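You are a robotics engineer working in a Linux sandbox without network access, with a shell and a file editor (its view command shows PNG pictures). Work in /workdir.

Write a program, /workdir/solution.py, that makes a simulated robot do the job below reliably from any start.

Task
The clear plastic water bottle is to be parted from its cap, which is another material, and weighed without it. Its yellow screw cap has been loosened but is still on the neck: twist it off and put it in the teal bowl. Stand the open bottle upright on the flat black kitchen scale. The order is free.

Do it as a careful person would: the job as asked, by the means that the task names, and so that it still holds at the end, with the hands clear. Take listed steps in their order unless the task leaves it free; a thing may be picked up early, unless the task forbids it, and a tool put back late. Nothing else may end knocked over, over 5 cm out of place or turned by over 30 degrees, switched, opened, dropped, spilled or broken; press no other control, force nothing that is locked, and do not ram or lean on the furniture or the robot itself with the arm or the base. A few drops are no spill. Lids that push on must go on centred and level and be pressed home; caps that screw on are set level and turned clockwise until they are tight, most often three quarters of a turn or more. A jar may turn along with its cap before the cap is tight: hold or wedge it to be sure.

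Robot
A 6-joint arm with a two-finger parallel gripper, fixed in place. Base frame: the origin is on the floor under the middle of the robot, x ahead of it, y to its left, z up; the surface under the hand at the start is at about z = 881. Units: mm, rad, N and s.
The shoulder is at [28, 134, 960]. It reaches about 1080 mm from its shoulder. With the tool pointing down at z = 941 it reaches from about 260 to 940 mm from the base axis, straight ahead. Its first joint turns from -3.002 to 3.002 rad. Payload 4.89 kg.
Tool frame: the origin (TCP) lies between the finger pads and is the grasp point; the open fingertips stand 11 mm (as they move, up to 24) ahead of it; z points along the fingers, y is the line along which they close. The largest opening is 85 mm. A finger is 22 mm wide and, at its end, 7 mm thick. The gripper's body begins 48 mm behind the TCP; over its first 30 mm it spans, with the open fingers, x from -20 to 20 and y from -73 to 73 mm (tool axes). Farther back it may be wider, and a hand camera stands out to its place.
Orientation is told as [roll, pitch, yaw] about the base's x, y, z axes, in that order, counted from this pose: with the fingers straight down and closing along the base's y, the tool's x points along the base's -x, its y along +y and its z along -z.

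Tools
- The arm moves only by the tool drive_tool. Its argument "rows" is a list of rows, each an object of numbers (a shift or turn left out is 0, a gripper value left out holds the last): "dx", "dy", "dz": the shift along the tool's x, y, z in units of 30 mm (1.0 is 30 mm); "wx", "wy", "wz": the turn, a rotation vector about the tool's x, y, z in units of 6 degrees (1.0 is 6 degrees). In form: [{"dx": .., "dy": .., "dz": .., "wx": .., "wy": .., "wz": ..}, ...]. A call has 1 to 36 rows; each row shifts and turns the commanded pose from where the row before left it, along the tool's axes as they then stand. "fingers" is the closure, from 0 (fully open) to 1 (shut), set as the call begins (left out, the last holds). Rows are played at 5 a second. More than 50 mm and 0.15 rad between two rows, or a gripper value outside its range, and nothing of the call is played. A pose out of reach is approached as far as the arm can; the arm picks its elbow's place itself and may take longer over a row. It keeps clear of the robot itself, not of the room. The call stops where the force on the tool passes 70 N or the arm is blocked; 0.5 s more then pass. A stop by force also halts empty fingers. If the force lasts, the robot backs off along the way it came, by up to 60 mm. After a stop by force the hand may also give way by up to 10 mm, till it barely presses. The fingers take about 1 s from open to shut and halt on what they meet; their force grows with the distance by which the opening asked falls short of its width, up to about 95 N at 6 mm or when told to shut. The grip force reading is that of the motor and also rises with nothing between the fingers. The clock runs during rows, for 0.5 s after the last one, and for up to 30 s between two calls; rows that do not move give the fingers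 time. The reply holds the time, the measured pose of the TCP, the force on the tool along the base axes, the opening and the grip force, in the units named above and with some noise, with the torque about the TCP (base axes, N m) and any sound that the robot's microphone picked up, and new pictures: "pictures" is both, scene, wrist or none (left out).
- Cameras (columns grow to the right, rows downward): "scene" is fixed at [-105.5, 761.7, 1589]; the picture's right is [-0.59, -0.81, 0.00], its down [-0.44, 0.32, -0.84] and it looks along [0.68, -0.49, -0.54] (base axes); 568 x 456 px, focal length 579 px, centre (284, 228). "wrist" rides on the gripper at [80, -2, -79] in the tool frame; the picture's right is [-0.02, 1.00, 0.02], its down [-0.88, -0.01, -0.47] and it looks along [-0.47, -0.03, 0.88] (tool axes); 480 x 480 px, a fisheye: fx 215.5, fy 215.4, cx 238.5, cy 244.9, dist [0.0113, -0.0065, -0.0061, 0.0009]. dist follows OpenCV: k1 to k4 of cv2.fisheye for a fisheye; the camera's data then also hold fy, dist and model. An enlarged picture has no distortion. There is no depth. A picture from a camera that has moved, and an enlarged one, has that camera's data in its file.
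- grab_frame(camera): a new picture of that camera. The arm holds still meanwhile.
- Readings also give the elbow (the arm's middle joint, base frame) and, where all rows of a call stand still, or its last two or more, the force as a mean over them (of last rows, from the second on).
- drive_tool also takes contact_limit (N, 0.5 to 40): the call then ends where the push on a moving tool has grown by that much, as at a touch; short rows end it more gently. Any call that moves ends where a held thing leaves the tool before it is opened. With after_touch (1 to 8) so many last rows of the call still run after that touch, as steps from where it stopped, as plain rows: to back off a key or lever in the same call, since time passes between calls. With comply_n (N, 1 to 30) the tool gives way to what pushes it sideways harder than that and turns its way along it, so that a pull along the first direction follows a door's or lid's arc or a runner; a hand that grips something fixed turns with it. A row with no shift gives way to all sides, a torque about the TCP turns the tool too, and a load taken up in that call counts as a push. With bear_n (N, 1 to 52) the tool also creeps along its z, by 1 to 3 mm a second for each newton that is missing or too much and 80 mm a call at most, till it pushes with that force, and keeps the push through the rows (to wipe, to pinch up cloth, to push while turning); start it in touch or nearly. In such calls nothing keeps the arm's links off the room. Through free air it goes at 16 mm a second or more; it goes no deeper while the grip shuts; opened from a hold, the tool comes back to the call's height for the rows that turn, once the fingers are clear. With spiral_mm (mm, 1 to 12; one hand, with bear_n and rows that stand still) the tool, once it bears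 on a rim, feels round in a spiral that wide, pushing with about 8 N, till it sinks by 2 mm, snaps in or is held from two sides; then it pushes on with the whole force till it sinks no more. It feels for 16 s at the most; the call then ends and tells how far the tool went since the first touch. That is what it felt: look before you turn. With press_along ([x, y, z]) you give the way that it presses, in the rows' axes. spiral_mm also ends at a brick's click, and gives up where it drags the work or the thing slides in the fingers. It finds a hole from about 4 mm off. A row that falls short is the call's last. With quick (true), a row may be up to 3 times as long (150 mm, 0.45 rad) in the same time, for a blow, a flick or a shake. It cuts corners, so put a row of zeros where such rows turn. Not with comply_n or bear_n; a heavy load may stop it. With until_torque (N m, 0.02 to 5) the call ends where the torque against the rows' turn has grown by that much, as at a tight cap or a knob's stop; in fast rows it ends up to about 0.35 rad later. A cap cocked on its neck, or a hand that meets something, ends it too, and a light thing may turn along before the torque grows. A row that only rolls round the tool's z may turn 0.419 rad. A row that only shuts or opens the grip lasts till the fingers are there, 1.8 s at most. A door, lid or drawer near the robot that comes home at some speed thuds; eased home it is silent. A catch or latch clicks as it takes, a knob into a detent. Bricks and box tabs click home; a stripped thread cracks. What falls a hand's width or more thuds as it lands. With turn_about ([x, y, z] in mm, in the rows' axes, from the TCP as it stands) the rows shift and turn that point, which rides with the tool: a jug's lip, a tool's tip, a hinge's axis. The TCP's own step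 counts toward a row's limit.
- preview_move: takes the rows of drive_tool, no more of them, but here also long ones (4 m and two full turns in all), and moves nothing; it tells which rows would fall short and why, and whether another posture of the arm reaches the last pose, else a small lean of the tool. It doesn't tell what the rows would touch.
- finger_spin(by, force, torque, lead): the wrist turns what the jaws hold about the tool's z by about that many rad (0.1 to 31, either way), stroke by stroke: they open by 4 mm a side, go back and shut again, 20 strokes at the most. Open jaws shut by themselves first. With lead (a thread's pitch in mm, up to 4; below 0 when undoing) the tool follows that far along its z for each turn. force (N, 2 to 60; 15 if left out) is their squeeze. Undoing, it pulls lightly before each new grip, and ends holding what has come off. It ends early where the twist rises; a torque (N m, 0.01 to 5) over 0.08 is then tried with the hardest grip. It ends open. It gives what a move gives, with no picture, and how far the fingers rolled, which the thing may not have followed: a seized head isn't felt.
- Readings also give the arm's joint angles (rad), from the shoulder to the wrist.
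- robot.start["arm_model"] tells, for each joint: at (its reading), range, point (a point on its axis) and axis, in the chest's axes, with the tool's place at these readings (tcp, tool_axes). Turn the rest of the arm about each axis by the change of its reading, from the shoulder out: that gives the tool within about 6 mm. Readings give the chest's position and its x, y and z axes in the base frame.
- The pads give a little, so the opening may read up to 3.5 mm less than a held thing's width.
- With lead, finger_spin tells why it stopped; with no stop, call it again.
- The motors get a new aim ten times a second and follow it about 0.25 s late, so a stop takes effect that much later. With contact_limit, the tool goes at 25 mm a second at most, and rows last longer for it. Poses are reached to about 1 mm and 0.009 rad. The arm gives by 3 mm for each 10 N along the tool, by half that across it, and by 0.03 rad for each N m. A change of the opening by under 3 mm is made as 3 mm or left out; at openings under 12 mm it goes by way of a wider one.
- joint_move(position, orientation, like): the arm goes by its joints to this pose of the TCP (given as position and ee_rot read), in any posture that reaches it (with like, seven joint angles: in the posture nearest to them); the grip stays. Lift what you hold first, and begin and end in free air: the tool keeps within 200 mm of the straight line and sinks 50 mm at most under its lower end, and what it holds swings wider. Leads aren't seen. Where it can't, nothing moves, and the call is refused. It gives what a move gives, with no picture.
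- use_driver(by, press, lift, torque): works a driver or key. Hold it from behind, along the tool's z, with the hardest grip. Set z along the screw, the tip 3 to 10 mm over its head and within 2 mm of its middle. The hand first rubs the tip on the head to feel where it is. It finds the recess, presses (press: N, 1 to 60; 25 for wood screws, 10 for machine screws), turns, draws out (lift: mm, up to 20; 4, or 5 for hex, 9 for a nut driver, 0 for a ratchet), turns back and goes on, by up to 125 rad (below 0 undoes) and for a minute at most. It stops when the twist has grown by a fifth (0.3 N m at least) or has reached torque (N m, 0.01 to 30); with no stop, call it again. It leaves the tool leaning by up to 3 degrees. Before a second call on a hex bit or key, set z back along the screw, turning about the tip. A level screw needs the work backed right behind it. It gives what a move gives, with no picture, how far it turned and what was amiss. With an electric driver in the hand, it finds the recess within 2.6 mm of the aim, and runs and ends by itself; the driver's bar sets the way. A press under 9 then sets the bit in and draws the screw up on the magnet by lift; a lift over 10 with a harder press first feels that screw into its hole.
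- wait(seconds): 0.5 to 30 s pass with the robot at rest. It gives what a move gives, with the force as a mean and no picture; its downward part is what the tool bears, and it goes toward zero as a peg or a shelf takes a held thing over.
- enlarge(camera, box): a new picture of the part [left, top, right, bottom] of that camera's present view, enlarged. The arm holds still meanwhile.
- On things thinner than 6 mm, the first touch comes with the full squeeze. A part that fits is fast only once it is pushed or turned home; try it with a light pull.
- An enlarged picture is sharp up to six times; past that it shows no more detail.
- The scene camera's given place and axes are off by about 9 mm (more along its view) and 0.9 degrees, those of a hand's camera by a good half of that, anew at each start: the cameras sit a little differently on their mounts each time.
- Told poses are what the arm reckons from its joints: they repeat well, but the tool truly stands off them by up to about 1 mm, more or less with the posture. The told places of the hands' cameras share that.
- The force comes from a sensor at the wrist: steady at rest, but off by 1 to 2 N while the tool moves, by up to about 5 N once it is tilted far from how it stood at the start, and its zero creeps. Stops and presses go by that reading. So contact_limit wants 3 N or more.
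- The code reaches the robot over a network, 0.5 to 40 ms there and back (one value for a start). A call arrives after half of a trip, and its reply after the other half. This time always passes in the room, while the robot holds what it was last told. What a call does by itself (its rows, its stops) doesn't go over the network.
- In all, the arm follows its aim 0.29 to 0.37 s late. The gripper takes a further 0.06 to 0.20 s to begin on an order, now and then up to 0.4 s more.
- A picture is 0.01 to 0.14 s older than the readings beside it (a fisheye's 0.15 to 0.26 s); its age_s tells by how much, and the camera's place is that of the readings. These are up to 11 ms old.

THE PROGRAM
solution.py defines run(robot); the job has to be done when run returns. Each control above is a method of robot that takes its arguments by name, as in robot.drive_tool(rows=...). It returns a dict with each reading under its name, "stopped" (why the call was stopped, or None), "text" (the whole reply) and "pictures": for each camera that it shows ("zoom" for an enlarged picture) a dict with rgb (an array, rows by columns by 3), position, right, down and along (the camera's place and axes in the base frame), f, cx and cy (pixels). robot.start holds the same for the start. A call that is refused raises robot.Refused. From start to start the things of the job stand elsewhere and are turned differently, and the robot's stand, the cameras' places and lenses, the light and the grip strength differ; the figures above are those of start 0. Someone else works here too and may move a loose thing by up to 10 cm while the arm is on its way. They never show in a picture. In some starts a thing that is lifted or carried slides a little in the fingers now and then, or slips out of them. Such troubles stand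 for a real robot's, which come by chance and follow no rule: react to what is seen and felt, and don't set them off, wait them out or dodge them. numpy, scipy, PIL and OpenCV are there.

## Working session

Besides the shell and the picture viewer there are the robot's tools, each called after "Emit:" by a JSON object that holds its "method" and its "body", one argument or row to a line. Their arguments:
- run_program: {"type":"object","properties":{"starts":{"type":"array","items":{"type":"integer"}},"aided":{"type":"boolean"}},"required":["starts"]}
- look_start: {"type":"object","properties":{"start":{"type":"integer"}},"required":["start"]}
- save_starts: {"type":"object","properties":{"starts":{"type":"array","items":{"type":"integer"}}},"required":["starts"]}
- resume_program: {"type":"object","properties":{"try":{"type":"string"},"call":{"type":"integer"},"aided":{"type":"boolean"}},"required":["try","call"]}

Start 0 reads:
t: 0.0
position: [377.8, 212.7, 1279.4]
ee_rot: [0.002, 0.0, -0.002]
contact_force: [0.0, 0.0, 0.0]
wrist_torque: [0.0, 0.0, 0.0]
width: 85.1
grip_force: 0.1
joint angles: [0.23, -0.248, 0.0, 1.428, 1.18, 1.569, 0.234]
elbow: [-42.9, -17.1, 1371.9]
chest position: [0.0, 0.0, 959.9]
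chest axes: [[1.0, 0.0, 0.0], [0.0, 1.0, 0.0], [0.0, 0.0, 1.0]]
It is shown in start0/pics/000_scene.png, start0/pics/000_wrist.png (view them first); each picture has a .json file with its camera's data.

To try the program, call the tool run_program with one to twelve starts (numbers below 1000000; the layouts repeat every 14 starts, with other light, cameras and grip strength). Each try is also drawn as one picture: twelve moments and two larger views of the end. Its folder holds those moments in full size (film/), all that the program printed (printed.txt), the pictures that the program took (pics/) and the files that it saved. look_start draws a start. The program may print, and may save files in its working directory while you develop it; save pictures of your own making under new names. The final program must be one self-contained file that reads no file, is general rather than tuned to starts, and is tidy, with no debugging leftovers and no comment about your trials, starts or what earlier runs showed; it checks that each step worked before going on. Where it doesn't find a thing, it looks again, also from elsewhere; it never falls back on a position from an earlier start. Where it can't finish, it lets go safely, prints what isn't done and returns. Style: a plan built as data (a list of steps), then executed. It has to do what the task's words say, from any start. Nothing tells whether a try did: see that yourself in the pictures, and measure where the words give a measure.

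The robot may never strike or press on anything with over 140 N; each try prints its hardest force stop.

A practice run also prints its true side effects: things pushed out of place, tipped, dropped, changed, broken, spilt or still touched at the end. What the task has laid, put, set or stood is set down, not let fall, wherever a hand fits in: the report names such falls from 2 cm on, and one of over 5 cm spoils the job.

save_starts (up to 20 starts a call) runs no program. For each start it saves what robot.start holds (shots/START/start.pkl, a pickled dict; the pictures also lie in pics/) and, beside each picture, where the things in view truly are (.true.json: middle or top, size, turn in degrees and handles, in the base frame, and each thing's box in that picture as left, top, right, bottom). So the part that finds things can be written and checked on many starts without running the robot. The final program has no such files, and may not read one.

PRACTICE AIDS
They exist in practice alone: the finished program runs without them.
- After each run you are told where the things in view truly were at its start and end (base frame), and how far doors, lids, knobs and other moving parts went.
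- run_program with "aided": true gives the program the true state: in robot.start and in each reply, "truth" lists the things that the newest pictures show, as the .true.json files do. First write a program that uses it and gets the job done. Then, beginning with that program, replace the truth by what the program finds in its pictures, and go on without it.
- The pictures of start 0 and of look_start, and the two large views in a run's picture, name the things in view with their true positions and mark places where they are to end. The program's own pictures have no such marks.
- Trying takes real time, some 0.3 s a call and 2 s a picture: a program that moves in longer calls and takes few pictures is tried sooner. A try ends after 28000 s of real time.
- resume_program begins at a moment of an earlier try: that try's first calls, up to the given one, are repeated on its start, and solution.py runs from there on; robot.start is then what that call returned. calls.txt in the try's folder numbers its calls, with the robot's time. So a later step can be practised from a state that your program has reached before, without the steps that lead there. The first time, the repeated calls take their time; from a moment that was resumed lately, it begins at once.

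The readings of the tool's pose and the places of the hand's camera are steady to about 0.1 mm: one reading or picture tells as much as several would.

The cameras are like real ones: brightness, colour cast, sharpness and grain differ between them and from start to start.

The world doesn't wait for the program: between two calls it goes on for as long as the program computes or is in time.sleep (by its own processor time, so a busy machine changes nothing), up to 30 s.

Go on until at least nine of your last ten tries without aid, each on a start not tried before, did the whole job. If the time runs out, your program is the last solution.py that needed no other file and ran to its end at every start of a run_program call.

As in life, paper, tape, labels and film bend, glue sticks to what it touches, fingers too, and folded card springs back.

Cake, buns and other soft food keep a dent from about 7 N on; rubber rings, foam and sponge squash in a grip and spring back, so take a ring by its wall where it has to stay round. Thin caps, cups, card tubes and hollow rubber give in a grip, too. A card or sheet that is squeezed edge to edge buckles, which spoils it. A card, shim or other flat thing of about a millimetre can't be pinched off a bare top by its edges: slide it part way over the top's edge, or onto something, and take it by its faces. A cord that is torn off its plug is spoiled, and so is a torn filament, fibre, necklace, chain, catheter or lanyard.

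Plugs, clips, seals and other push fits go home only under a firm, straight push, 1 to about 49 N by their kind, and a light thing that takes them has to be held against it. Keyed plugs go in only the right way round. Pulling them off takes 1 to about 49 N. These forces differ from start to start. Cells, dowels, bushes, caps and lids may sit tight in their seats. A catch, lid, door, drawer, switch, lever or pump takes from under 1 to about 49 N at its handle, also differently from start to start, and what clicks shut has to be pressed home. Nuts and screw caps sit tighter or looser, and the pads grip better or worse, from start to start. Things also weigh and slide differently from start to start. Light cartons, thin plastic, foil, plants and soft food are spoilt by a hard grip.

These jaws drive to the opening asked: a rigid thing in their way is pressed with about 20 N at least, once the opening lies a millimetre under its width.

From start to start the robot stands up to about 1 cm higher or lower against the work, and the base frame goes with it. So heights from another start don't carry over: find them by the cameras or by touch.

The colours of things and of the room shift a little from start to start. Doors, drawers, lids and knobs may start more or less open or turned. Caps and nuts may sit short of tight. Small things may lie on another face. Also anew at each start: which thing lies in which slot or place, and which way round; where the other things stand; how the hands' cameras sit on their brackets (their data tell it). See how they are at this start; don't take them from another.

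```bash
cd /workdir; ls -laR . | head -50; cat start0/pics/*.json; nproc; python3 -c "import cv2, numpy, scipy; print(cv2.__version__, numpy.__version__, scipy.__version__)"
```

```text
.:
total 16
drwxr-xr-x  4 agent agent 4096 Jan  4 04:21 .
drwxr-xr-x 22 root  root  4096 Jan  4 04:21 ..
drwxr-xr-x  2 agent agent 4096 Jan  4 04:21 pics
drwxr-xr-x  3 agent agent 4096 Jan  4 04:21 start0

./pics:
total 8
drwxr-xr-x 2 agent agent 4096 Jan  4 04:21 .
drwxr-xr-x 4 agent agent 4096 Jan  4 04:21 ..

./start0:
total 12
drwxr-xr-x 3 agent agent 4096 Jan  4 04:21 .
drwxr-xr-x 4 agent agent 4096 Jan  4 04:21 ..
drwxr-xr-x 2 agent agent 4096 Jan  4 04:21 pics

./start0/pics:
total 684
drwxr-xr-x 2 agent agent   4096 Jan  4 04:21 .
drwxr-xr-x 3 agent agent   4096 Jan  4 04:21 ..
-rw-r--r-- 1 agent agent    198 Jan  1  1970 000_scene.json
-rw-r--r-- 1 agent agent 332397 Jan  1  1970 000_scene.png
-rw-r--r-- 1 agent agent    275 Jan  1  1970 000_wrist.json
-rw-r--r-- 1 agent agent 346370 Jan  1  1970 000_wrist.png
{"position": [-105.5, 761.7, 1589.0], "right": [-0.5867, -0.8098, 0.0], "down": [-0.4407, 0.3193, -0.8389], "along": [0.6794, -0.4922, -0.5443], "f": 578.8, "cx": 284.0, "cy": 228.0, "age_s": 0.051}{"position": [296.3, 209.8, 1357.7], "right": [0.0223, 0.9995, -0.0206], "down": [0.8837, -0.0101, 0.4678], "along": [0.4674, -0.0287, -0.8836], "f": 215.5, "cx": 238.5, "cy": 244.9, "fy": 215.4, "dist": [0.0113, -0.0065, -0.0061, 0.0009], "model": "fisheye", "age_s": 0.215}2
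4.12.0 2.3.5 1.16.1
```

View /workdir/start0/pics/000_scene.png

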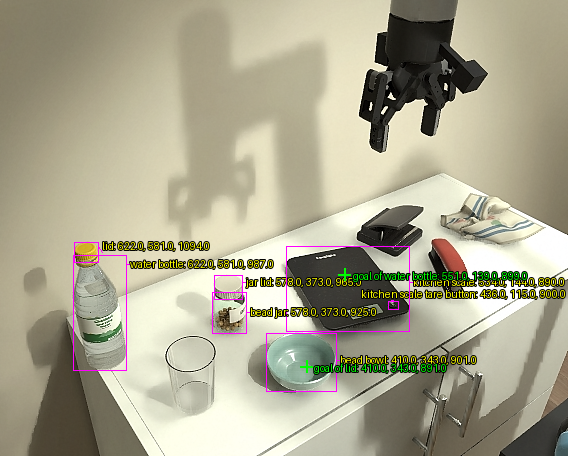

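View /workdir/start0/pics/000_wrist.png

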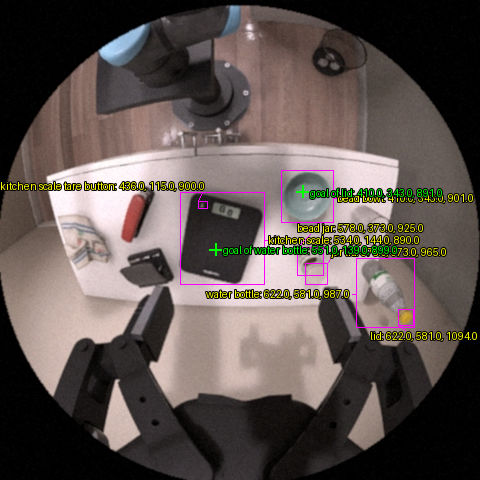

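Emit:
{"method": "save_starts", "body": {
  "starts": [0,1,2,3,4,5,6,7,8,9,10,11,12,13,14,15,16,17,18,19]
}}

```text
shots/0: start.pkl, pics/000_scene.true.json, pics/000_wrist.true.json
shots/1: start.pkl, pics/000_scene.true.json, pics/000_wrist.true.json
shots/2: start.pkl, pics/000_scene.true.json, pics/000_wrist.true.json
shots/3: start.pkl, pics/000_scene.true.json, pics/000_wrist.true.json
shots/4: start.pkl, pics/000_scene.true.json, pics/000_wrist.true.json
shots/5: start.pkl, pics/000_scene.true.json, pics/000_wrist.true.json
shots/6: start.pkl, pics/000_scene.true.json, pics/000_wrist.true.json
shots/7: start.pkl, pics/000_scene.true.json, pics/000_wrist.true.json
shots/8: start.pkl, pics/000_scene.true.json, pics/000_wrist.true.json
shots/9: start.pkl, pics/000_scene.true.json, pics/000_wrist.true.json
shots/10: start.pkl, pics/000_scene.true.json, pics/000_wrist.true.json
shots/11: start.pkl, pics/000_scene.true.json, pics/000_wrist.true.json
shots/12: start.pkl, pics/000_scene.true.json, pics/000_wrist.true.json
shots/13: start.pkl, pics/000_scene.true.json, pics/000_wrist.true.json
shots/14: start.pkl, pics/000_scene.true.json, pics/000_wrist.true.json
shots/15: start.pkl, pics/000_scene.true.json, pics/000_wrist.true.json
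shots/16: start.pkl, pics/000_scene.true.json, pics/000_wrist.true.json
shots/17: start.pkl, pics/000_scene.true.json, pics/000_wrist.true.json
shots/18: start.pkl, pics/000_scene.true.json, pics/000_wrist.true.json
shots/19: start.pkl, pics/000_scene.true.json, pics/000_wrist.true.json
```

```bash
cd /workdir; ls -R shots/0; cat shots/0/pics/000_scene.true.json; echo; cat shots/0/pics/000_wrist.true.json; echo; python3 -c "
import pickle
d=pickle.load(open('shots/0/start.pkl','rb'))
for k,v in d.items():
    if k=='pictures':
        for c,p in v.items():
            print(c,{a:(b if a!='rgb' else b.shape) for a,b in p.items()})
    else: print(k,repr(v))
"
```

```text
shots/0:
pics
start.pkl

shots/0/pics:
000_scene.json
000_scene.png
000_scene.true.json
000_wrist.json
000_wrist.png
000_wrist.true.json
{"time_s": 0.0, "things": [{"name": "lid", "centre": [622.0, 581.0, 1094.0], "size": [32.0, 32.0, 13.0], "yaw": -92.0, "tilt": 0, "foot_top_z": [1087.0, 1100.0], "box": [74, 242, 98, 262]}, {"name": "bead bowl", "centre": [410.0, 343.0, 901.0], "size": [110.0, 107.0, 41.0], "yaw": 119.0, "tilt": 0, "foot_top_z": [881.0, 922.0], "box": [266, 333, 336, 391]}, {"name": "water bottle", "centre": [622.0, 581.0, 987.0], "size": [64.0, 64.0, 213.0], "yaw": -92.0, "tilt": 0, "foot_top_z": [881.0, 1094.0], "box": [73, 255, 126, 370]}, {"name": "kitchen scale pan", "top": [551.0, 139.0, 899.0], "size": [146.0, 140.0], "yaw": -106.0}, {"name": "kitchen scale tare button", "centre": [436.0, 115.0, 900.0], "handles": [[436.0, 115.0, 901.0]], "moves": "slides", "axis": [0.0, 0.0, -1.0], "now": -0.0, "shut_open": [0.0, 2.0], "box": [388, 301, 398, 309]}, {"name": "jar lid", "centre": [578.0, 373.0, 965.0], "size": [47.0, 47.0, 15.0], "yaw": -38.0, "tilt": 0, "foot_top_z": [957.0, 972.0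], "box": [214, 275, 242, 299]}, {"name": "kitchen scale", "centre": [534.0, 144.0, 890.0], "size": [170.0, 220.0, 18.0], "yaw": -106.0, "tilt": 0, "foot_top_z": [881.0, 899.0], "box": [286, 246, 409, 331]}, {"name": "bead jar", "centre": [578.0, 373.0, 925.0], "size": [56.0, 56.0, 88.0], "yaw": -38.0, "tilt": 0, "foot_top_z": [881.0, 969.0], "box": [212, 292, 246, 333]}]}
{"time_s": 0.0, "things": [{"name": "lid", "centre": [622.0, 581.0, 1094.0], "size": [32.0, 32.0, 13.0], "yaw": -92.0, "tilt": 0, "foot_top_z": [1087.0, 1100.0], "box": [398, 309, 413, 325]}, {"name": "bead bowl", "centre": [410.0, 343.0, 901.0], "size": [110.0, 107.0, 41.0], "yaw": 119.0, "tilt": 0, "foot_top_z": [881.0, 922.0], "box": [281, 170, 333, 222]}, {"name": "water bottle", "centre": [622.0, 581.0, 987.0], "size": [64.0, 64.0, 213.0], "yaw": -92.0, "tilt": 0, "foot_top_z": [881.0, 1094.0], "box": [356, 258, 414, 327]}, {"name": "kitchen scale pan", "top": [551.0, 139.0, 899.0], "size": [146.0, 140.0], "yaw": -106.0}, {"name": "kitchen scale tare button", "centre": [436.0, 115.0, 900.0], "handles": [[436.0, 115.0, 901.0]], "moves": "slides", "axis": [0.0, 0.0, -1.0], "now": -0.0, "shut_open": [0.0, 2.0], "box": [198, 201, 207, 208]}, {"name": "jar lid", "centre": [578.0, 373.0, 965.0], "size": [47.0, 47.0, 15.0], "yaw": -38.0, "tilt": 0, "foot_top_z": [957.0, 972.0], "box": [305, 263, 327, 284]}, {"name": "kitchen scale", "centre": [534.0, 144.0, 890.0], "size": [170.0, 220.0, 18.0], "yaw": -106.0, "tilt": 0, "foot_top_z": [881.0, 899.0], "box": [180, 192, 264, 284]}, {"name": "bead jar", "centre": [578.0, 373.0, 925.0], "size": [56.0, 56.0, 88.0], "yaw": -38.0, "tilt": 0, "foot_top_z": [881.0, 969.0], "box": [297, 247, 323, 275]}]}
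stopped None
text 't: 0.0\nposition: [377.8, 212.7, 1279.4]\nee_rot: [0.002, 0.0, -0.002]\ncontact_force: [0.0, 0.0, 0.0]\nwrist_torque: [0.0, 0.0, 0.0]\nwidth: 85.1\ngrip_force: 0.1\njoint angles: [0.23, -0.248, 0.0, 1.428, 1.18, 1.569, 0.234]\nelbow: [-42.9, -17.1, 1371.9]\nchest position: [0.0, 0.0, 959.9]\nchest axes: [[1.0, 0.0, 0.0], [0.0, 1.0, 0.0], [0.0, 0.0, 1.0]]'
t 0.0
position [377.8, 212.7, 1279.4]
ee_rot [0.002, 0.0, -0.002]
contact_force [0.0, 0.0, 0.0]
wrist_torque [0.0, 0.0, 0.0]
width 85.1
grip_force 0.1
joint angles [0.23, -0.248, 0.0, 1.428, 1.18, 1.569, 0.234]
elbow [-42.9, -17.1, 1371.9]
chest position [0.0, 0.0, 959.9]
chest axes [[1.0, 0.0, 0.0], [0.0, 1.0, 0.0], [0.0, 0.0, 1.0]]
scene {'position': array([-105.5,  761.7, 1589. ]), 'right': array([-0.5867, -0.8098,  0.    ]), 'down': array([-0.4407,  0.3193, -0.8389]), 'along': array([ 0.6794, -0.4922, -0.5443]), 'f': 578.8, 'cx': 284.0, 'cy': 228.0, 'age_s': 0.051, 'rgb': (456, 568, 3)}
wrist {'position': array([ 296.3,  209.8, 1357.7]), 'right': array([ 0.0223,  0.9995, -0.0206]), 'down': array([ 0.8837, -0.0101,  0.4678]), 'along': array([ 0.4674, -0.0287, -0.8836]), 'f': 215.5, 'cx': 238.5, 'cy': 244.9, 'fy': 215.4, 'dist': array([ 0.0113, -0.0065, -0.0061,  0.0009]), 'model': 'fisheye', 'age_s': 0.215, 'rgb': (480, 480, 3)}
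arm_model {'at': [0.23091, -0.24819, 0.0, 1.4282, 1.17967, 1.56975, 0.23335], 'range': [[-2.96706, 2.96706], [-1.65806, 1.95477], [0.0, 0.0], [0.03491, 2.86234], [-1.15192, 4.76475], [-2.96706, 2.96706], [-3.05433, 3.05433]], 'point': [[60.0, 0.0, 0.0], [28.4, 134.3, 0.0], [28.4, 134.3, 0.0], [-43.2, -17.1, 412.0], [309.6, 65.9, 561.3], [280.5, 189.5, 561.3], [377.8, 212.5, 461.2]], 'axis': [[0.0, 0.0, 1.0], [-0.2289, 0.9734, 0.0], [0.0, 0.0, 0.0], [-0.2289, 0.9734, 0.0], [0.2289, -0.9734, 0.0], [-0.9734, -0.2289, 0.0004], [-0.0006, 0.0009, -1.0]], 'slides': [False, False, False, False, False, False, False], 'tcp': [377.7, 212.6, 319.2], 'tool_axes': [[-1.0, 0.0024, 0.0006], [0.0024, 1.0, 0.0009], [-0.0006, 0.0009, -1.0]]}
```

```bash
cd /workdir; mkdir -p dev; python3 -c "
import pickle, numpy as np
from PIL import Image
for cam in ['scene','wrist']:
  for part,rng in enumerate([range(0,6),range(6,12),range(12,18)]):
    ims=[pickle.load(open(f'shots/{i}/start.pkl','rb'))['pictures'][cam]['rgb'] for i in rng]
    print([im.shape for im in ims])
    H=max(i.shape[0] for i in ims);W=max(i.shape[1] for i in ims)
    out=np.zeros((2*H,3*W,3),np.uint8)
    for k,im in enumerate(ims): out[k//3*H:k//3*H+im.shape[0],k%3*W:k%3*W+im.shape[1]]=im
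    Image.fromarray(out).save(f'dev/m_{cam}{part}.png')
"
```

```text
[(456, 568, 3), (456, 568, 3), (456, 568, 3), (456, 568, 3), (456, 568, 3), (456, 568, 3)]
[(456, 568, 3), (456, 568, 3), (456, 568, 3), (456, 568, 3), (456, 568, 3), (456, 568, 3)]
[(456, 568, 3), (456, 568, 3), (456, 568, 3), (456, 568, 3), (456, 568, 3), (456, 568, 3)]
[(480, 480, 3), (480, 480, 3), (480, 480, 3), (480, 480, 3), (480, 480, 3), (480, 480, 3)]
[(480, 480, 3), (480, 480, 3), (480, 480, 3), (480, 480, 3), (480, 480, 3), (480, 480, 3)]
[(480, 480, 3), (480, 480, 3), (480, 480, 3), (480, 480, 3), (480, 480, 3), (480, 480, 3)]
```

View /workdir/dev/m_scene0.png

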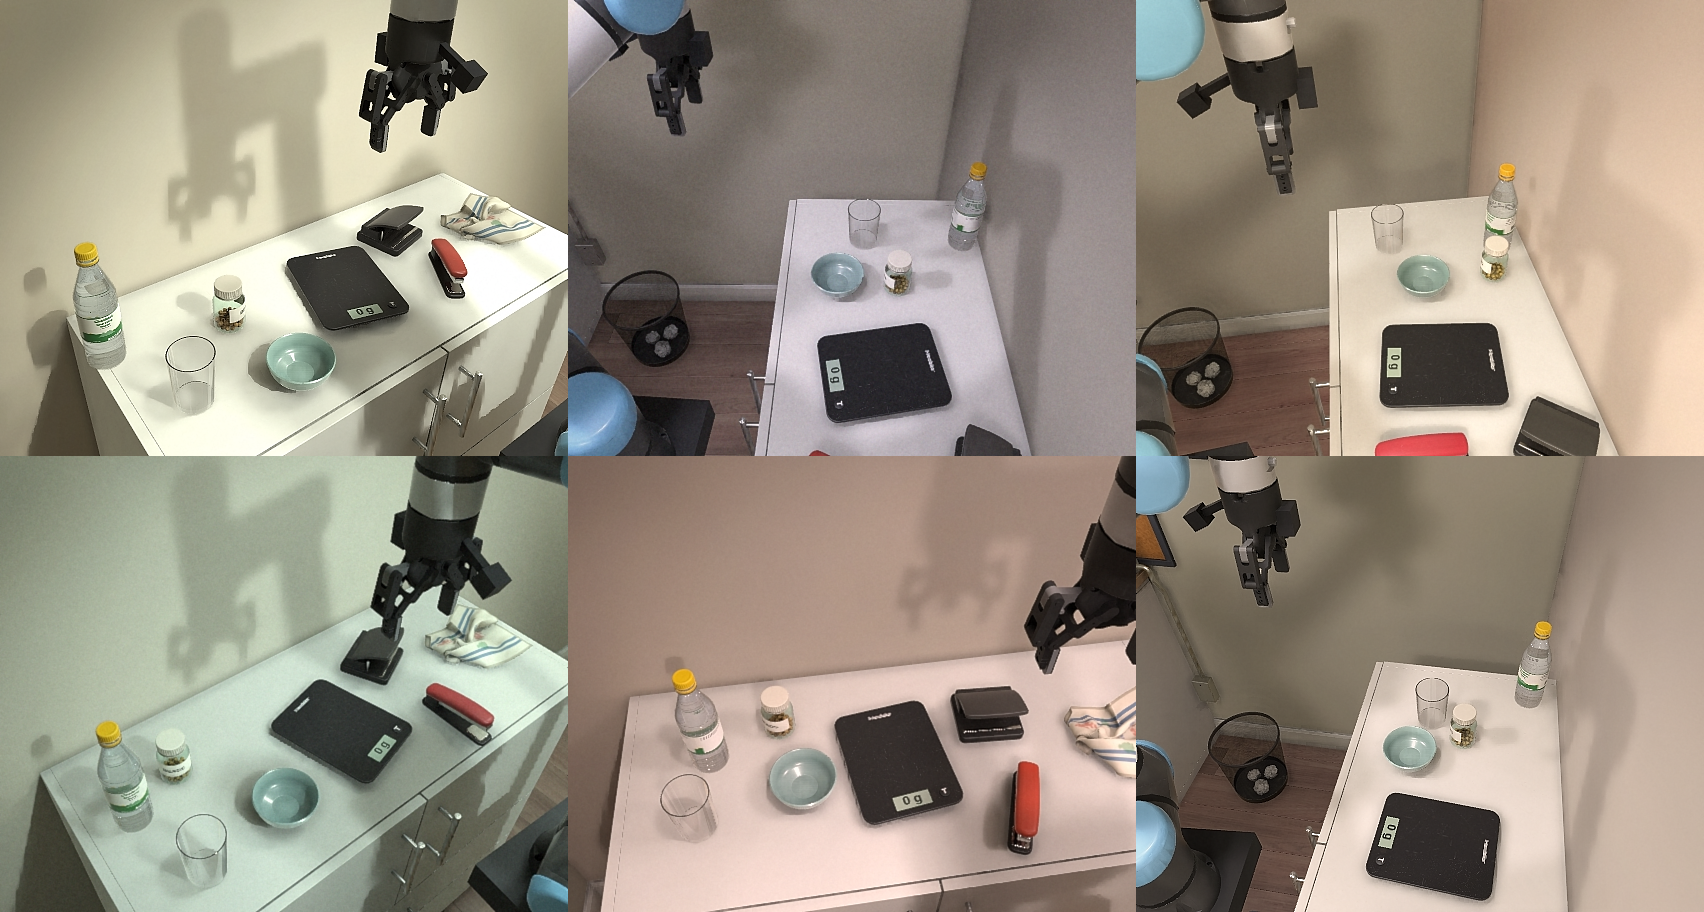

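View /workdir/dev/m_scene1.png

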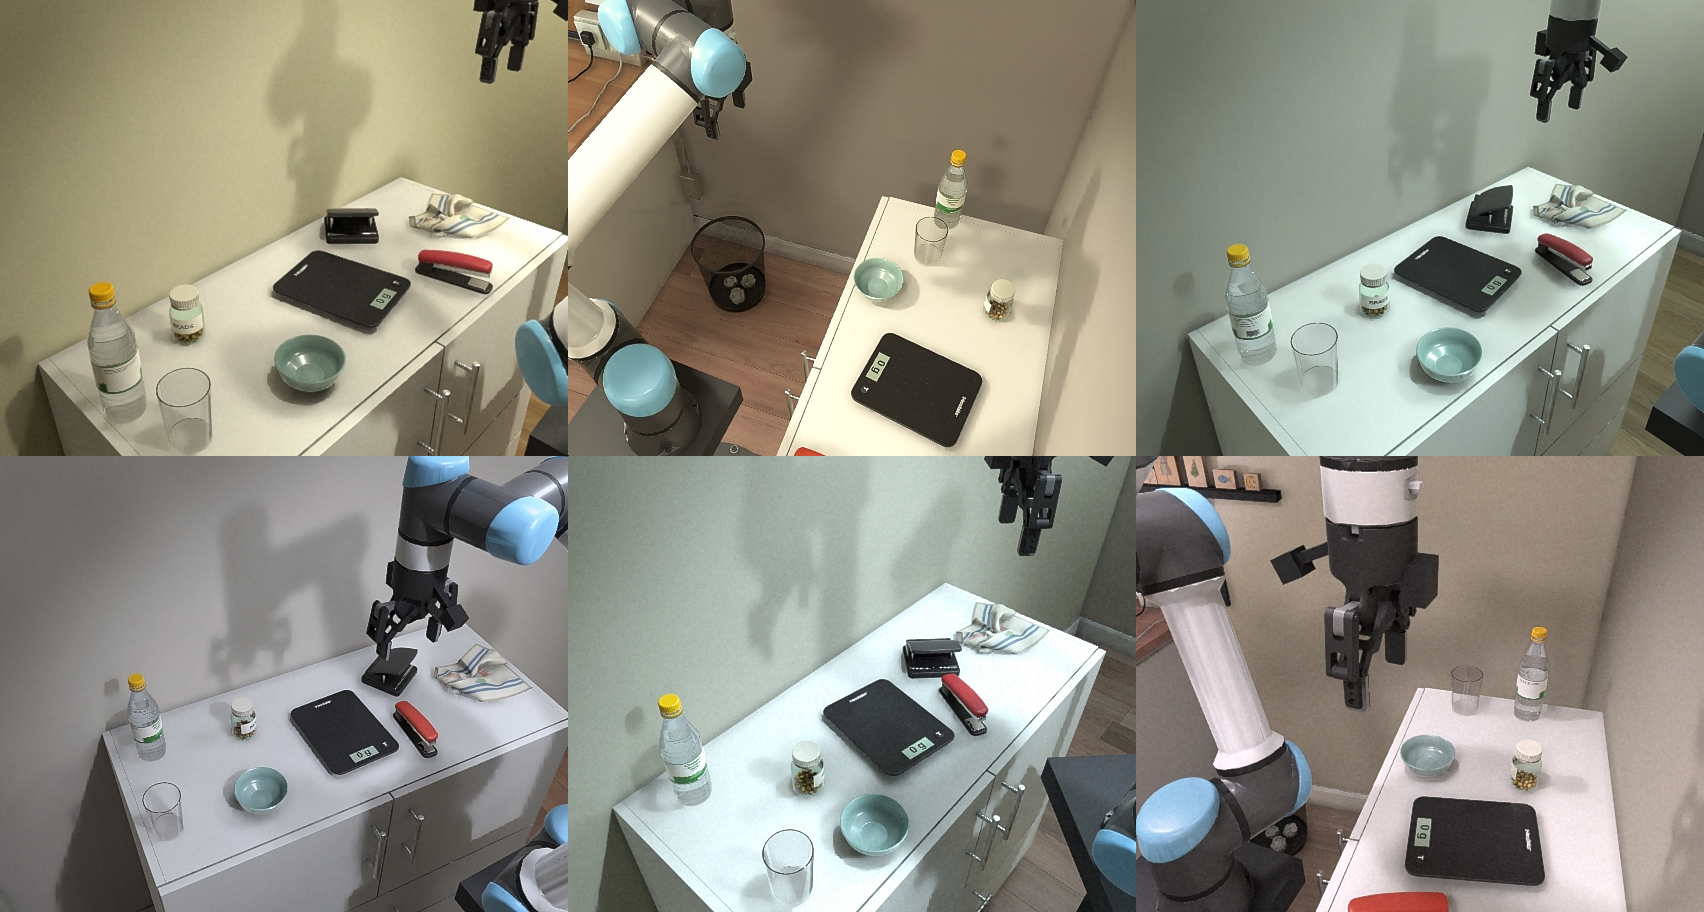

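View /workdir/dev/m_scene2.png

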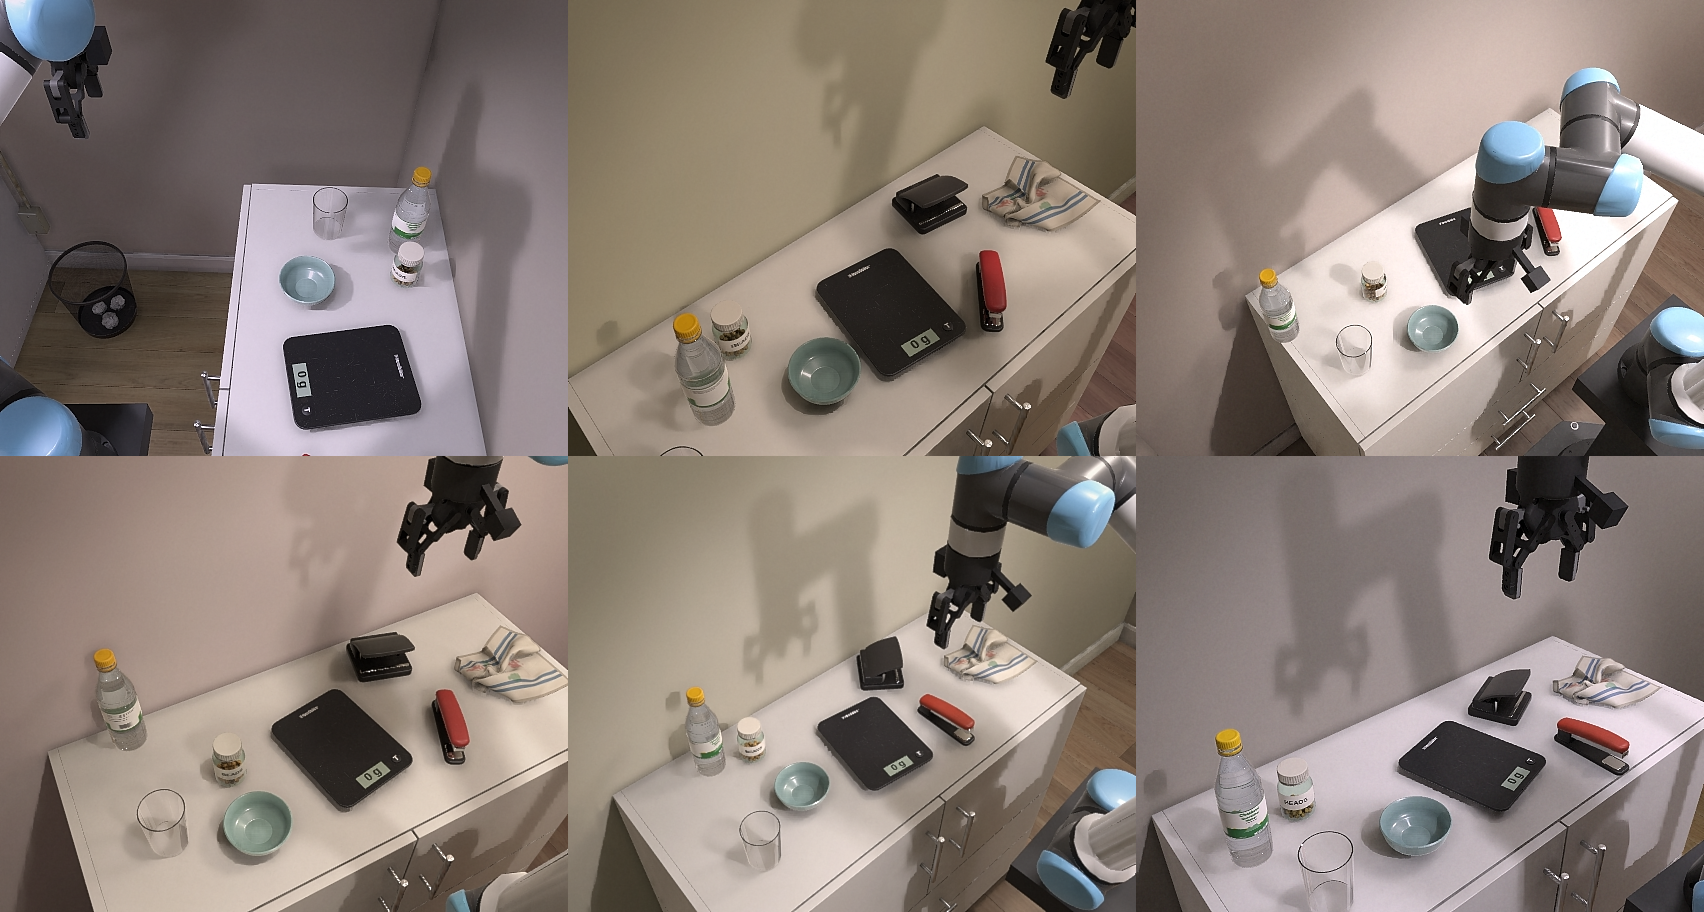

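View /workdir/dev/m_wrist0.png

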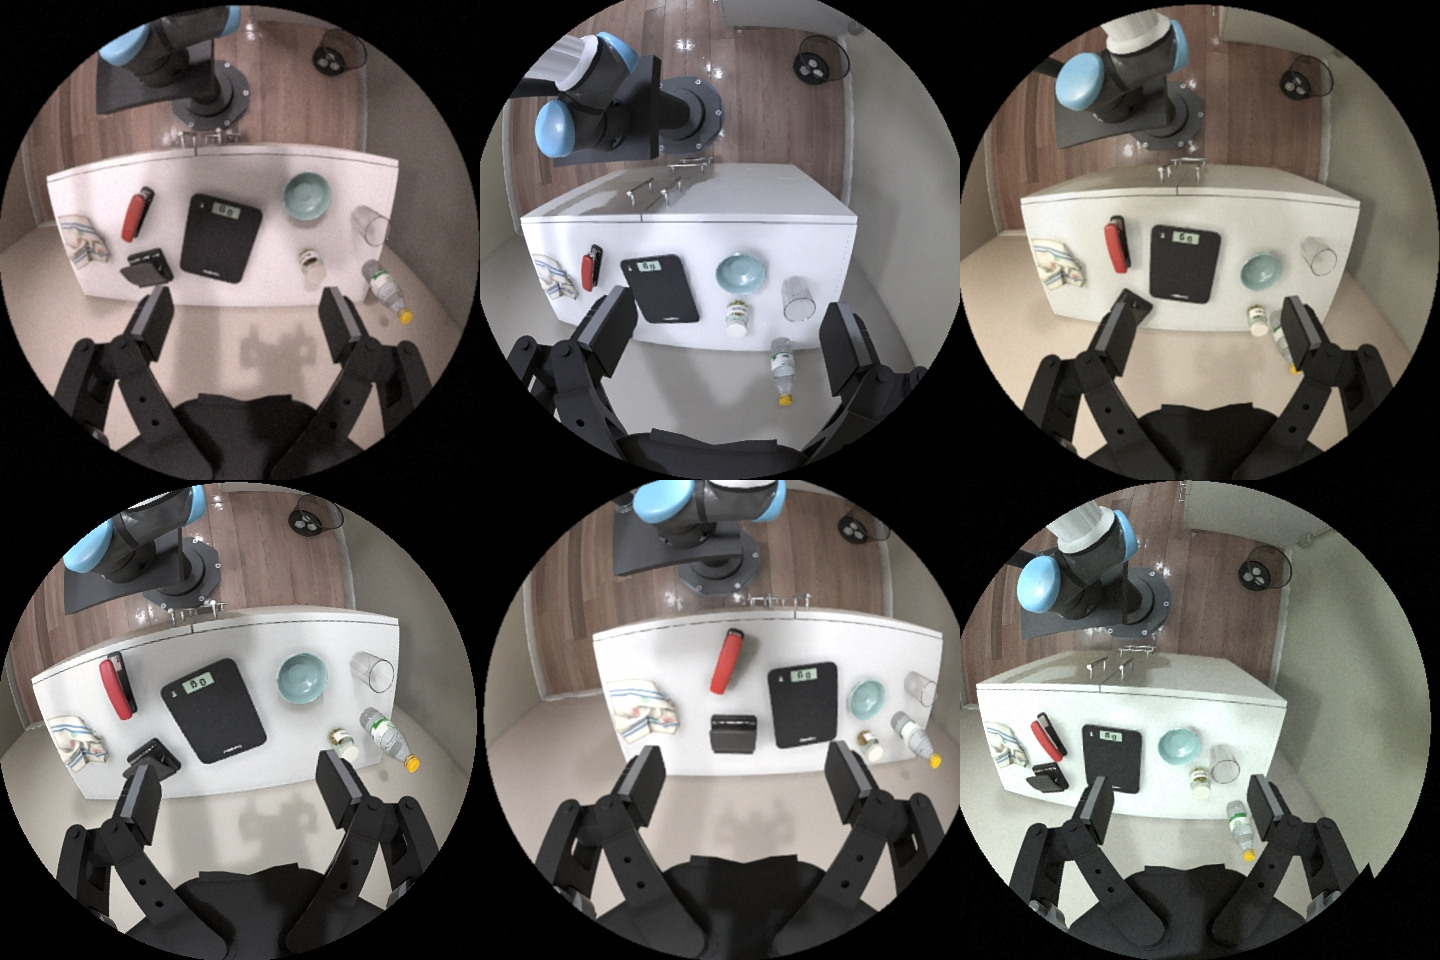

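```bash
cd /workdir; python3 -c "
import json,pickle
for i in range(20):
    T={}
    for c in ['scene','wrist']:
        for t in json.load(open(f'shots/{i}/pics/000_{c}.true.json'))['things']: T[t['name']]=t
    d=pickle.load(open(f'shots/{i}/start.pkl','rb'))
    print(i,'tcp',d['position'],d['ee_rot'],'cam',d['pictures']['scene']['position'],d['pictures']['scene']['f'], d['joint angles'])
    for n,t in T.items():
        if n in('jar lid',): continue
        print('    ',n,t.get('centre',t.get('top')),t.get('size'),t.get('yaw'),t.get('foot_top_z'))
" | head -170
```

```text
0 tcp [377.8, 212.7, 1279.4] [0.002, 0.0, -0.002] cam [-105.5  761.7 1589. ] 578.8 [0.23, -0.248, 0.0, 1.428, 1.18, 1.569, 0.234]
     lid [622.0, 581.0, 1094.0] [32.0, 32.0, 13.0] -92.0 [1087.0, 1100.0]
     bead bowl [410.0, 343.0, 901.0] [110.0, 107.0, 41.0] 119.0 [881.0, 922.0]
     water bottle [622.0, 581.0, 987.0] [64.0, 64.0, 213.0] -92.0 [881.0, 1094.0]
     kitchen scale pan [551.0, 139.0, 899.0] [146.0, 140.0] -106.0 None
     kitchen scale tare button [436.0, 115.0, 900.0] None None None
     kitchen scale [534.0, 144.0, 890.0] [170.0, 220.0, 18.0] -106.0 [881.0, 899.0]
     bead jar [578.0, 373.0, 925.0] [56.0, 56.0, 88.0] -38.0 [881.0, 969.0]
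1 tcp [163.3, 352.0, 1293.7] [0.0, -0.002, 0.0] cam [ 451.  -298.6 1707.1] 494.0 [0.913, -0.271, 0.0, 1.403, 1.133, 1.573, 0.913]
     lid [665.0, 509.0, 1092.0] [32.0, 32.0, 13.0] 148.0 [1085.0, 1098.0]
     bead bowl [391.0, 364.0, 900.0] [110.0, 107.0, 41.0] -168.0 [879.0, 920.0]
     water bottle [665.0, 509.0, 985.0] [64.0, 64.0, 213.0] 148.0 [879.0, 1092.0]
     kitchen scale pan [505.0, 168.0, 897.0] [146.0, 140.0] -77.0 None
2 tcp [320.8, 218.0, 1303.4] [0.0, -0.004, 0.002] cam [ 369.  -322.6 1646.9] 481.0 [0.291, -0.325, 0.0, 1.412, 1.093, 1.573, 0.291]
     lid [729.0, 431.0, 1095.0] [32.0, 32.0, 13.0] -76.0 [1089.0, 1102.0]
     bead bowl [535.0, 348.0, 903.0] [110.0, 107.0, 41.0] -77.0 [882.0, 924.0]
     water bottle [729.0, 431.0, 989.0] [64.0, 64.0, 213.0] -76.0 [882.0, 1095.0]
     kitchen scale pan [541.0, 145.0, 900.0] [146.0, 140.0] -101.0 None
     kitchen scale tare button [428.0, 112.0, 901.0] None None None
3 tcp [317.3, 223.4, 1267.1] [0.002, 0.0, 0.002] cam [ -65.4  675.6 1711. ] 574.9 [0.309, -0.358, 0.0, 1.534, 1.176, 1.569, 0.309]
     lid [510.0, 586.0, 1098.0] [32.0, 32.0, 13.0] -90.0 [1092.0, 1105.0]
     bead bowl [386.0, 371.0, 906.0] [110.0, 107.0, 41.0] -173.0 [885.0, 927.0]
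     water bottle [510.0, 586.0, 992.0] [64.0, 64.0, 213.0] -90.0 [885.0, 1098.0]
     kitchen scale pan [485.0, 197.0, 903.0] [146.0, 140.0] -71.0 None
     kitchen scale tare button [405.0, 111.0, 904.0] None None None
     kitchen scale [468.0, 191.0, 894.0] [170.0, 220.0, 18.0] -71.0 [885.0, 903.0]
     stapler arm [374.0, -10.0, 927.0] None None None
     stapler [372.0, -10.0, 901.0] [150.0, 38.0, 32.0] 5.0 [885.0, 917.0]
4 tcp [368.7, 121.1, 1301.7] [0.0, 0.0, 0.0] cam [   9.4  402.2 1733. ] 585.7 [-0.042, -0.344, 0.0, 1.426, 1.084, 1.571, -0.042]
     lid [593.0, 585.0, 1083.0] [32.0, 32.0, 13.0] 81.0 [1077.0, 1090.0]
     bead bowl [512.0, 428.0, 891.0] [110.0, 107.0, 41.0] 69.0 [870.0, 912.0]
     water bottle [593.0, 585.0, 977.0] [64.0, 64.0, 213.0] 81.0 [870.0, 1083.0]
     kitchen scale pan [560.0, 272.0, 888.0] [146.0, 140.0] -82.0 None
     stapler arm [423.0, 83.0, 912.0] None None None
     stapler [422.0, 83.0, 886.0] [150.0, 38.0, 32.0] -21.0 [870.0, 902.0]
     kitchen scale tare button [464.0, 202.0, 889.0] None None None
     hole punch lever [603.0, 90.0, 928.0] None None None
5 tcp [272.0, 276.6, 1305.7] [0.0, 0.0, 0.0] cam [ 535.9 -333.2 1715.7] 486.1 [0.522, -0.3, 0.0, 1.389, 1.089, 1.571, 0.522]
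     lid [729.0, 470.0, 1087.0] [32.0, 32.0, 13.0] -54.0 [1080.0, 1093.0]
     bead bowl [468.0, 282.0, 895.0] [110.0, 107.0, 41.0] 65.0 [874.0, 915.0]
     water bottle [729.0, 470.0, 980.0] [64.0, 64.0, 213.0] -54.0 [874.0, 1087.0]
     kitchen scale pan [549.0, 86.0, 892.0] [146.0, 140.0] -98.0 None
6 tcp [384.0, -57.6, 1287.4] [-0.002, -0.002, 0.0] cam [  -8.3  836.7 1526.2] 591.7 [-0.595, -0.367, 0.0, 1.482, 1.117, 1.571, -0.595]
     lid [601.0, 558.0, 1084.0] [32.0, 32.0, 13.0] 17.0 [1078.0, 1091.0]
     bead bowl [444.0, 324.0, 892.0] [110.0, 107.0, 41.0] -98.0 [871.0, 913.0]
     water bottle [601.0, 558.0, 978.0] [64.0, 64.0, 213.0] 17.0 [871.0, 1084.0]
     kitchen scale pan [569.0, 116.0, 889.0] [146.0, 140.0] -80.0 None
     stapler arm [418.0, -64.0, 912.0] None None None
     stapler [417.0, -64.0, 887.0] [150.0, 38.0, 32.0] 10.0 [871.0, 903.0]
     kitchen scale tare button [476.0, 44.0, 890.0] None None None
7 tcp [72.5, 381.2, 1309.8] [0.0, 0.0, 0.0] cam [ 587.4 -341.1 2037.5] 626.4 [1.18, -0.22, 0.0, 1.321, 1.101, 1.571, 1.18]
     lid [445.0, 675.0, 1093.0] [32.0, 32.0, 13.0] 18.0 [1087.0, 1100.0]
     bead bowl [361.0, 424.0, 901.0] [110.0, 107.0, 41.0] 123.0 [880.0, 922.0]
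     water bottle [445.0, 675.0, 987.0] [64.0, 64.0, 213.0] 18.0 [880.0, 1093.0]
     kitchen scale pan [535.0, 224.0, 898.0] [146.0, 140.0] -96.0 None
8 tcp [467.0, 81.9, 1243.8] [0.0, 0.002, 0.0] cam [ -16.7  865.  1568.3] 556.0 [-0.129, -0.197, 0.0, 1.485, 1.288, 1.571, -0.129]
     lid [664.0, 602.0, 1090.0] [32.0, 32.0, 13.0] 126.0 [1084.0, 1097.0]
     bead bowl [417.0, 383.0, 898.0] [110.0, 107.0, 41.0] 119.0 [877.0, 919.0]
     water bottle [664.0, 602.0, 984.0] [64.0, 64.0, 213.0] 126.0 [877.0, 1090.0]
     kitchen scale pan [598.0, 194.0, 895.0] [146.0, 140.0] -80.0 None
     stapler arm [456.0, -1.0, 919.0] None None None
     kitchen scale tare button [506.0, 121.0, 897.0] None None None
     stapler [455.0, -1.0, 894.0] [150.0, 38.0, 32.0] -13.0 [877.0, 910.0]
     kitchen scale [580.0, 191.0, 886.0] [170.0, 220.0, 18.0] -80.0 [877.0, 895.0]
     hole punch lever [674.0, -35.0, 935.0] None None None
     hole punch [683.0, -30.0, 897.0] [115.0, 105.0, 38.0] -55.0 [878.0, 916.0]
9 tcp [328.4, 206.4, 1312.8] [0.0, 0.0, 0.0] cam [-248.8  729.8 1925. ] 626.4 [0.248, -0.314, 0.0, 1.377, 1.063, 1.571, 0.248]
     lid [712.0, 556.0, 1088.0] [32.0, 32.0, 13.0] -54.0 [1081.0, 1094.0]
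     bead bowl [476.0, 403.0, 895.0] [110.0, 107.0, 41.0] -172.0 [875.0, 916.0]
     water bottle [712.0, 556.0, 981.0] [64.0, 64.0, 213.0] -54.0 [875.0, 1088.0]
     kitchen scale pan [570.0, 158.0, 893.0] [146.0, 140.0] -91.0 None
10 tcp [367.8, -124.0, 1351.7] [0.0, -0.002, -0.002] cam [ 615.6  537.8 1669.8] 557.7 [-0.799, -0.281, 0.0, 1.241, 0.962, 1.571, -0.798]
     lid [853.0, -93.0, 1098.0] [32.0, 32.0, 13.0] -139.0 [1092.0, 1105.0]
     bead bowl [548.0, 11.0, 906.0] [110.0, 107.0, 41.0] -13.0 [885.0, 926.0]
     water bottle [853.0, -93.0, 992.0] [64.0, 64.0, 213.0] -139.0 [885.0, 1098.0]
     kitchen scale pan [510.0, -246.0, 903.0] [146.0, 140.0] -145.0 None
11 tcp [388.0, 8.8, 1311.9] [0.0, 0.002, 0.0] cam [ 568.2 -356.7 1562.6] 499.5 [-0.394, -0.339, 0.0, 1.395, 1.054, 1.571, -0.394]
     lid [483.0, 614.0, 1097.0] [32.0, 32.0, 13.0] 113.0 [1090.0, 1103.0]
     bead bowl [325.0, 359.0, 904.0] [110.0, 107.0, 41.0] 153.0 [884.0, 925.0]
     water bottle [483.0, 614.0, 990.0] [64.0, 64.0, 213.0] 113.0 [884.0, 1097.0]
     kitchen scale pan [479.0, 210.0, 902.0] [146.0, 140.0] -75.0 None
     stapler arm [399.0, 24.0, 925.0] None None None
     stapler [397.0, 23.0, 900.0] [150.0, 38.0, 32.0] 30.0 [884.0, 916.0]
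     kitchen scale tare button [393.0, 130.0, 903.0] None None None
     hole punch lever [621.0, -21.0, 942.0] None None None
12 tcp [145.4, 359.9, 1309.8] [0.0, -0.002, 0.0] cam [ 410.4 -244.6 1795.8] 529.9 [0.969, -0.246, 0.0, 1.342, 1.096, 1.573, 0.969]
     lid [678.0, 437.0, 1097.0] [32.0, 32.0, 13.0] 2.0 [1090.0, 1103.0]
     bead bowl [469.0, 327.0, 904.0] [110.0, 107.0, 41.0] -7.0 [884.0, 925.0]
     water bottle [678.0, 437.0, 990.0] [64.0, 64.0, 213.0] 2.0 [884.0, 1097.0]
     kitchen scale pan [556.0, 144.0, 902.0] [146.0, 140.0] -83.0 None
13 tcp [387.9, -23.1, 1347.2] [0.0, 0.0, 0.006] cam [ 105.5  584.4 1731.9] 617.3 [-0.49, -0.293, 0.0, 1.262, 0.969, 1.571, -0.496]
     lid [579.0, 448.0, 1096.0] [32.0, 32.0, 13.0] 18.0 [1090.0, 1103.0]
     bead bowl [500.0, 298.0, 904.0] [110.0, 107.0, 41.0] 146.0 [883.0, 925.0]
     water bottle [579.0, 448.0, 990.0] [64.0, 64.0, 213.0] 18.0 [883.0, 1096.0]
     kitchen scale pan [545.0, 130.0, 901.0] [146.0, 140.0] -99.0 None
     stapler arm [436.0, -19.0, 924.0] None None None
14 tcp [271.7, 363.0, 1289.6] [0.0, -0.002, 0.002] cam [ -65.8  793.8 2096.2] 626.4 [0.719, -0.15, 0.0, 1.325, 1.176, 1.573, 0.717]
     lid [622.0, 581.0, 1094.0] [32.0, 32.0, 13.0] -92.0 [1087.0, 1100.0]
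     bead bowl [410.0, 343.0, 901.0] [110.0, 107.0, 41.0] 119.0 [881.0, 922.0]
     water bottle [622.0, 581.0, 987.0] [64.0, 64.0, 213.0] -92.0 [881.0, 1094.0]
     kitchen scale pan [551.0, 139.0, 899.0] [146.0, 140.0] -106.0 None
     water glass [464.0, 504.0, 928.0] [72.0, 70.0, 95.0] -6.0 [881.0, 976.0]
15 tcp [472.3, 46.4, 1273.5] [0.0, 0.0, 0.0] cam [ -38.3  515.9 1743. ] 570.0 [-0.218, -0.176, 0.0, 1.389, 1.213, 1.571, -0.216]
     lid [665.0, 509.0, 1092.0] [32.0, 32.0, 13.0] 148.0 [1085.0, 1098.0]
     bead bowl [391.0, 364.0, 900.0] [110.0, 107.0, 41.0] -168.0 [879.0, 920.0]
     water bottle [665.0, 509.0, 985.0] [64.0, 64.0, 213.0] 148.0 [879.0, 1092.0]
     kitchen scale pan [505.0, 168.0, 897.0] [146.0, 140.0] -77.0 None
     stapler arm [440.0, -39.0, 920.0] None None None
     hole punch lever [642.0, -11.0, 937.0] None None None
     kitchen scale tare button [416.0, 91.0, 898.0] None None None
     stapler [439.0, -39.0, 895.0] [150.0, 38.0, 32.0] -24.0 [879.0, 911.0]
     kitchen scale [487.0, 164.0, 888.0] [170.0, 220.0, 18.0] -77.0 [879.0, 897.0]
     hole punch [652.0, -13.0, 898.0] [115.0, 105.0, 38.0] -102.0 [879.0, 917.0]
16 tcp [354.3, 157.9, 1317.0] [0.0, -0.002, 0.002] cam [ -45.2  814.2 1928.5] 626.4 [0.079, -0.321, 0.0, 1.368, 1.049, 1.571, 0.079]
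     lid [729.0, 431.0, 1095.0] [32.0, 32.0, 13.0] -76.0 [1089.0, 1102.0]
     bead bowl [535.0, 348.0, 903.0] [110.0, 107.0, 41.0] -77.0 [882.0, 924.0]
     water bottle [729.0, 431.0, 989.0] [64.0, 64.0, 213.0] -76.0 [882.0, 1095.0]
     kitchen scale pan [541.0, 145.0, 900.0] [146.0, 140.0] -101.0 None
     kitchen scale tare button [428.0, 112.0, 901.0] None None None
     stapler arm [450.0, -7.0, 923.0] None None None
17 tcp [304.6, 240.0, 1305.9] [0.002, -0.002, 0.002] cam [-154.9  750.3 1566.8] 603.0 [0.372, -0.314, 0.0, 1.398, 1.086, 1.569, 0.372]
     lid [510.0, 586.0, 1098.0] [32.0, 32.0, 13.0] -90.0 [1092.0, 1105.0]
     bead bowl [386.0, 371.0, 906.0] [110.0, 107.0, 41.0] -173.0 [885.0, 927.0]
     water bottle [510.0, 586.0, 992.0] [64.0, 64.0, 213.0] -90.0 [885.0, 1098.0]
     kitchen scale pan [485.0, 197.0, 903.0] [146.0, 140.0] -71.0 None
     kitchen scale tare button [405.0, 111.0, 904.0] None None None
     kitchen scale [468.0, 191.0, 894.0] [170.0, 220.0, 18.0] -71.0 [885.0, 903.0]
18 tcp [255.0, 292.1, 1315.0] [0.003, 0.0, -0.003] cam [ -23.5  866.3 1503.3] 626.4 [0.59, -0.284, 0.0, 1.353, 1.07, 1.569, 0.593]
     lid [593.0, 585.0, 1083.0] [32.0, 32.0, 13.0] 81.0 [1077.0, 1090.0]
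     bead bowl [512.0, 428.0, 891.0] [110.0, 107.0, 41.0] 69.0 [870.0, 912.0]
     water bottle [593.0, 585.0, 977.0] [64.0, 64.0, 213.0] 81.0 [870.0, 1083.0]
     kitchen scale pan [560.0, 272.0, 888.0] [146.0, 140.0] -82.0 None
19 tcp [123.7, 367.8, 1275.2] [0.0, -0.001, 0.0] cam [ 501.9 -606.  1988.1] 626.4 [1.033, -0.274, 0.0, 1.457, 1.185, 1.571, 1.031]
     lid [729.0, 469.0, 1087.0] [32.0, 32.0, 13.0] -54.0 [1080.0, 1093.0]
     bead bowl [468.0, 282.0, 895.0] [110.0, 107.0, 41.0] 65.0 [874.0, 915.0]
     water bottle [729.0, 469.0, 980.0] [64.0, 64.0, 213.0] -54.0 [874.0, 1087.0]
     kitchen scale pan [549.0, 86.0, 892.0] [146.0, 140.0] -98.0 None
```

```bash
cd /workdir; cat > dev/util.py <<'E'
import json,pickle,numpy as np,cv2
from PIL import Image
def load(i):
    d=pickle.load(open(f'/workdir/shots/{i}/start.pkl','rb'))
    T={}
    for c in ['scene','wrist']:
        for t in json.load(open(f'/workdir/shots/{i}/pics/000_{c}.true.json'))['things']: T[t['name']]=t
    return d,T
def project(pic,P):
    P=np.asarray(P,float); d=P-np.array(pic['position'])
    x=d@np.array(pic['right']);y=d@np.array(pic['down']);z=d@np.array(pic['along'])
    if pic.get('model')=='fisheye':
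        r=np.hypot(x,y)+1e-9; th=np.arctan2(r,z); k=pic['dist']
        td=th*(1+k[0]*th**2+k[1]*th**4+k[2]*th**6+k[3]*th**8)
        return np.stack([pic['cx']+pic['f']*td*x/r,pic['cy']+pic['fy']*td*y/r],-1)
    return np.stack([pic['cx']+pic['f']*x/z,pic['cy']+pic['f']*y/z],-1)
def ortho(pic,z,x0=150,x1=1000,y0=-550,y1=850,s=2.5):
    X,Y=np.meshgrid(np.arange(x1,x0,-s),np.arange(y1,y0,-s),indexing='ij')
    uv=project(pic,np.stack([X,Y,np.full_like(X,z)],-1)).astype(np.float32)
    return cv2.remap(pic['rgb'],uv[...,0]-.5,uv[...,1]-.5,cv2.INTER_LINEAR)
def montage(ims,cols,path):
    H=max(i.shape[0] for i in ims);W=max(i.shape[1] for i in ims)
    rows=(len(ims)+cols-1)//cols
    out=np.zeros((rows*H,cols*W,3),np.uint8)
    for k,im in enumerate(ims):
        if im.ndim==2: im=np.dstack([im]*3)
        out[k//cols*H:k//cols*H+im.shape[0],k%cols*W:k%cols*W+im.shape[1]]=im
    Image.fromarray(out).save(path)
E
cd dev; python3 -c "
from util import *
ims=[]
for i in range(14):
    d,T=load(i); z=T['water bottle']['foot_top_z'][0]
    im=ortho(d['pictures']['scene'],z).copy()
    c=T['water bottle']['centre']
    p=(int((850-c[1])/2.5),int((1000-c[0])/2.5))
    cv2.circle(im,p,13,(255,0,0),1);cv2.circle(im,p,40,(0,0,255),1)
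    cv2.putText(im,str(i),(5,20),0,.7,(255,255,0),2)
    ims.append(im)
montage(ims,3,'o.png')
"
```

```text
(no output)
```

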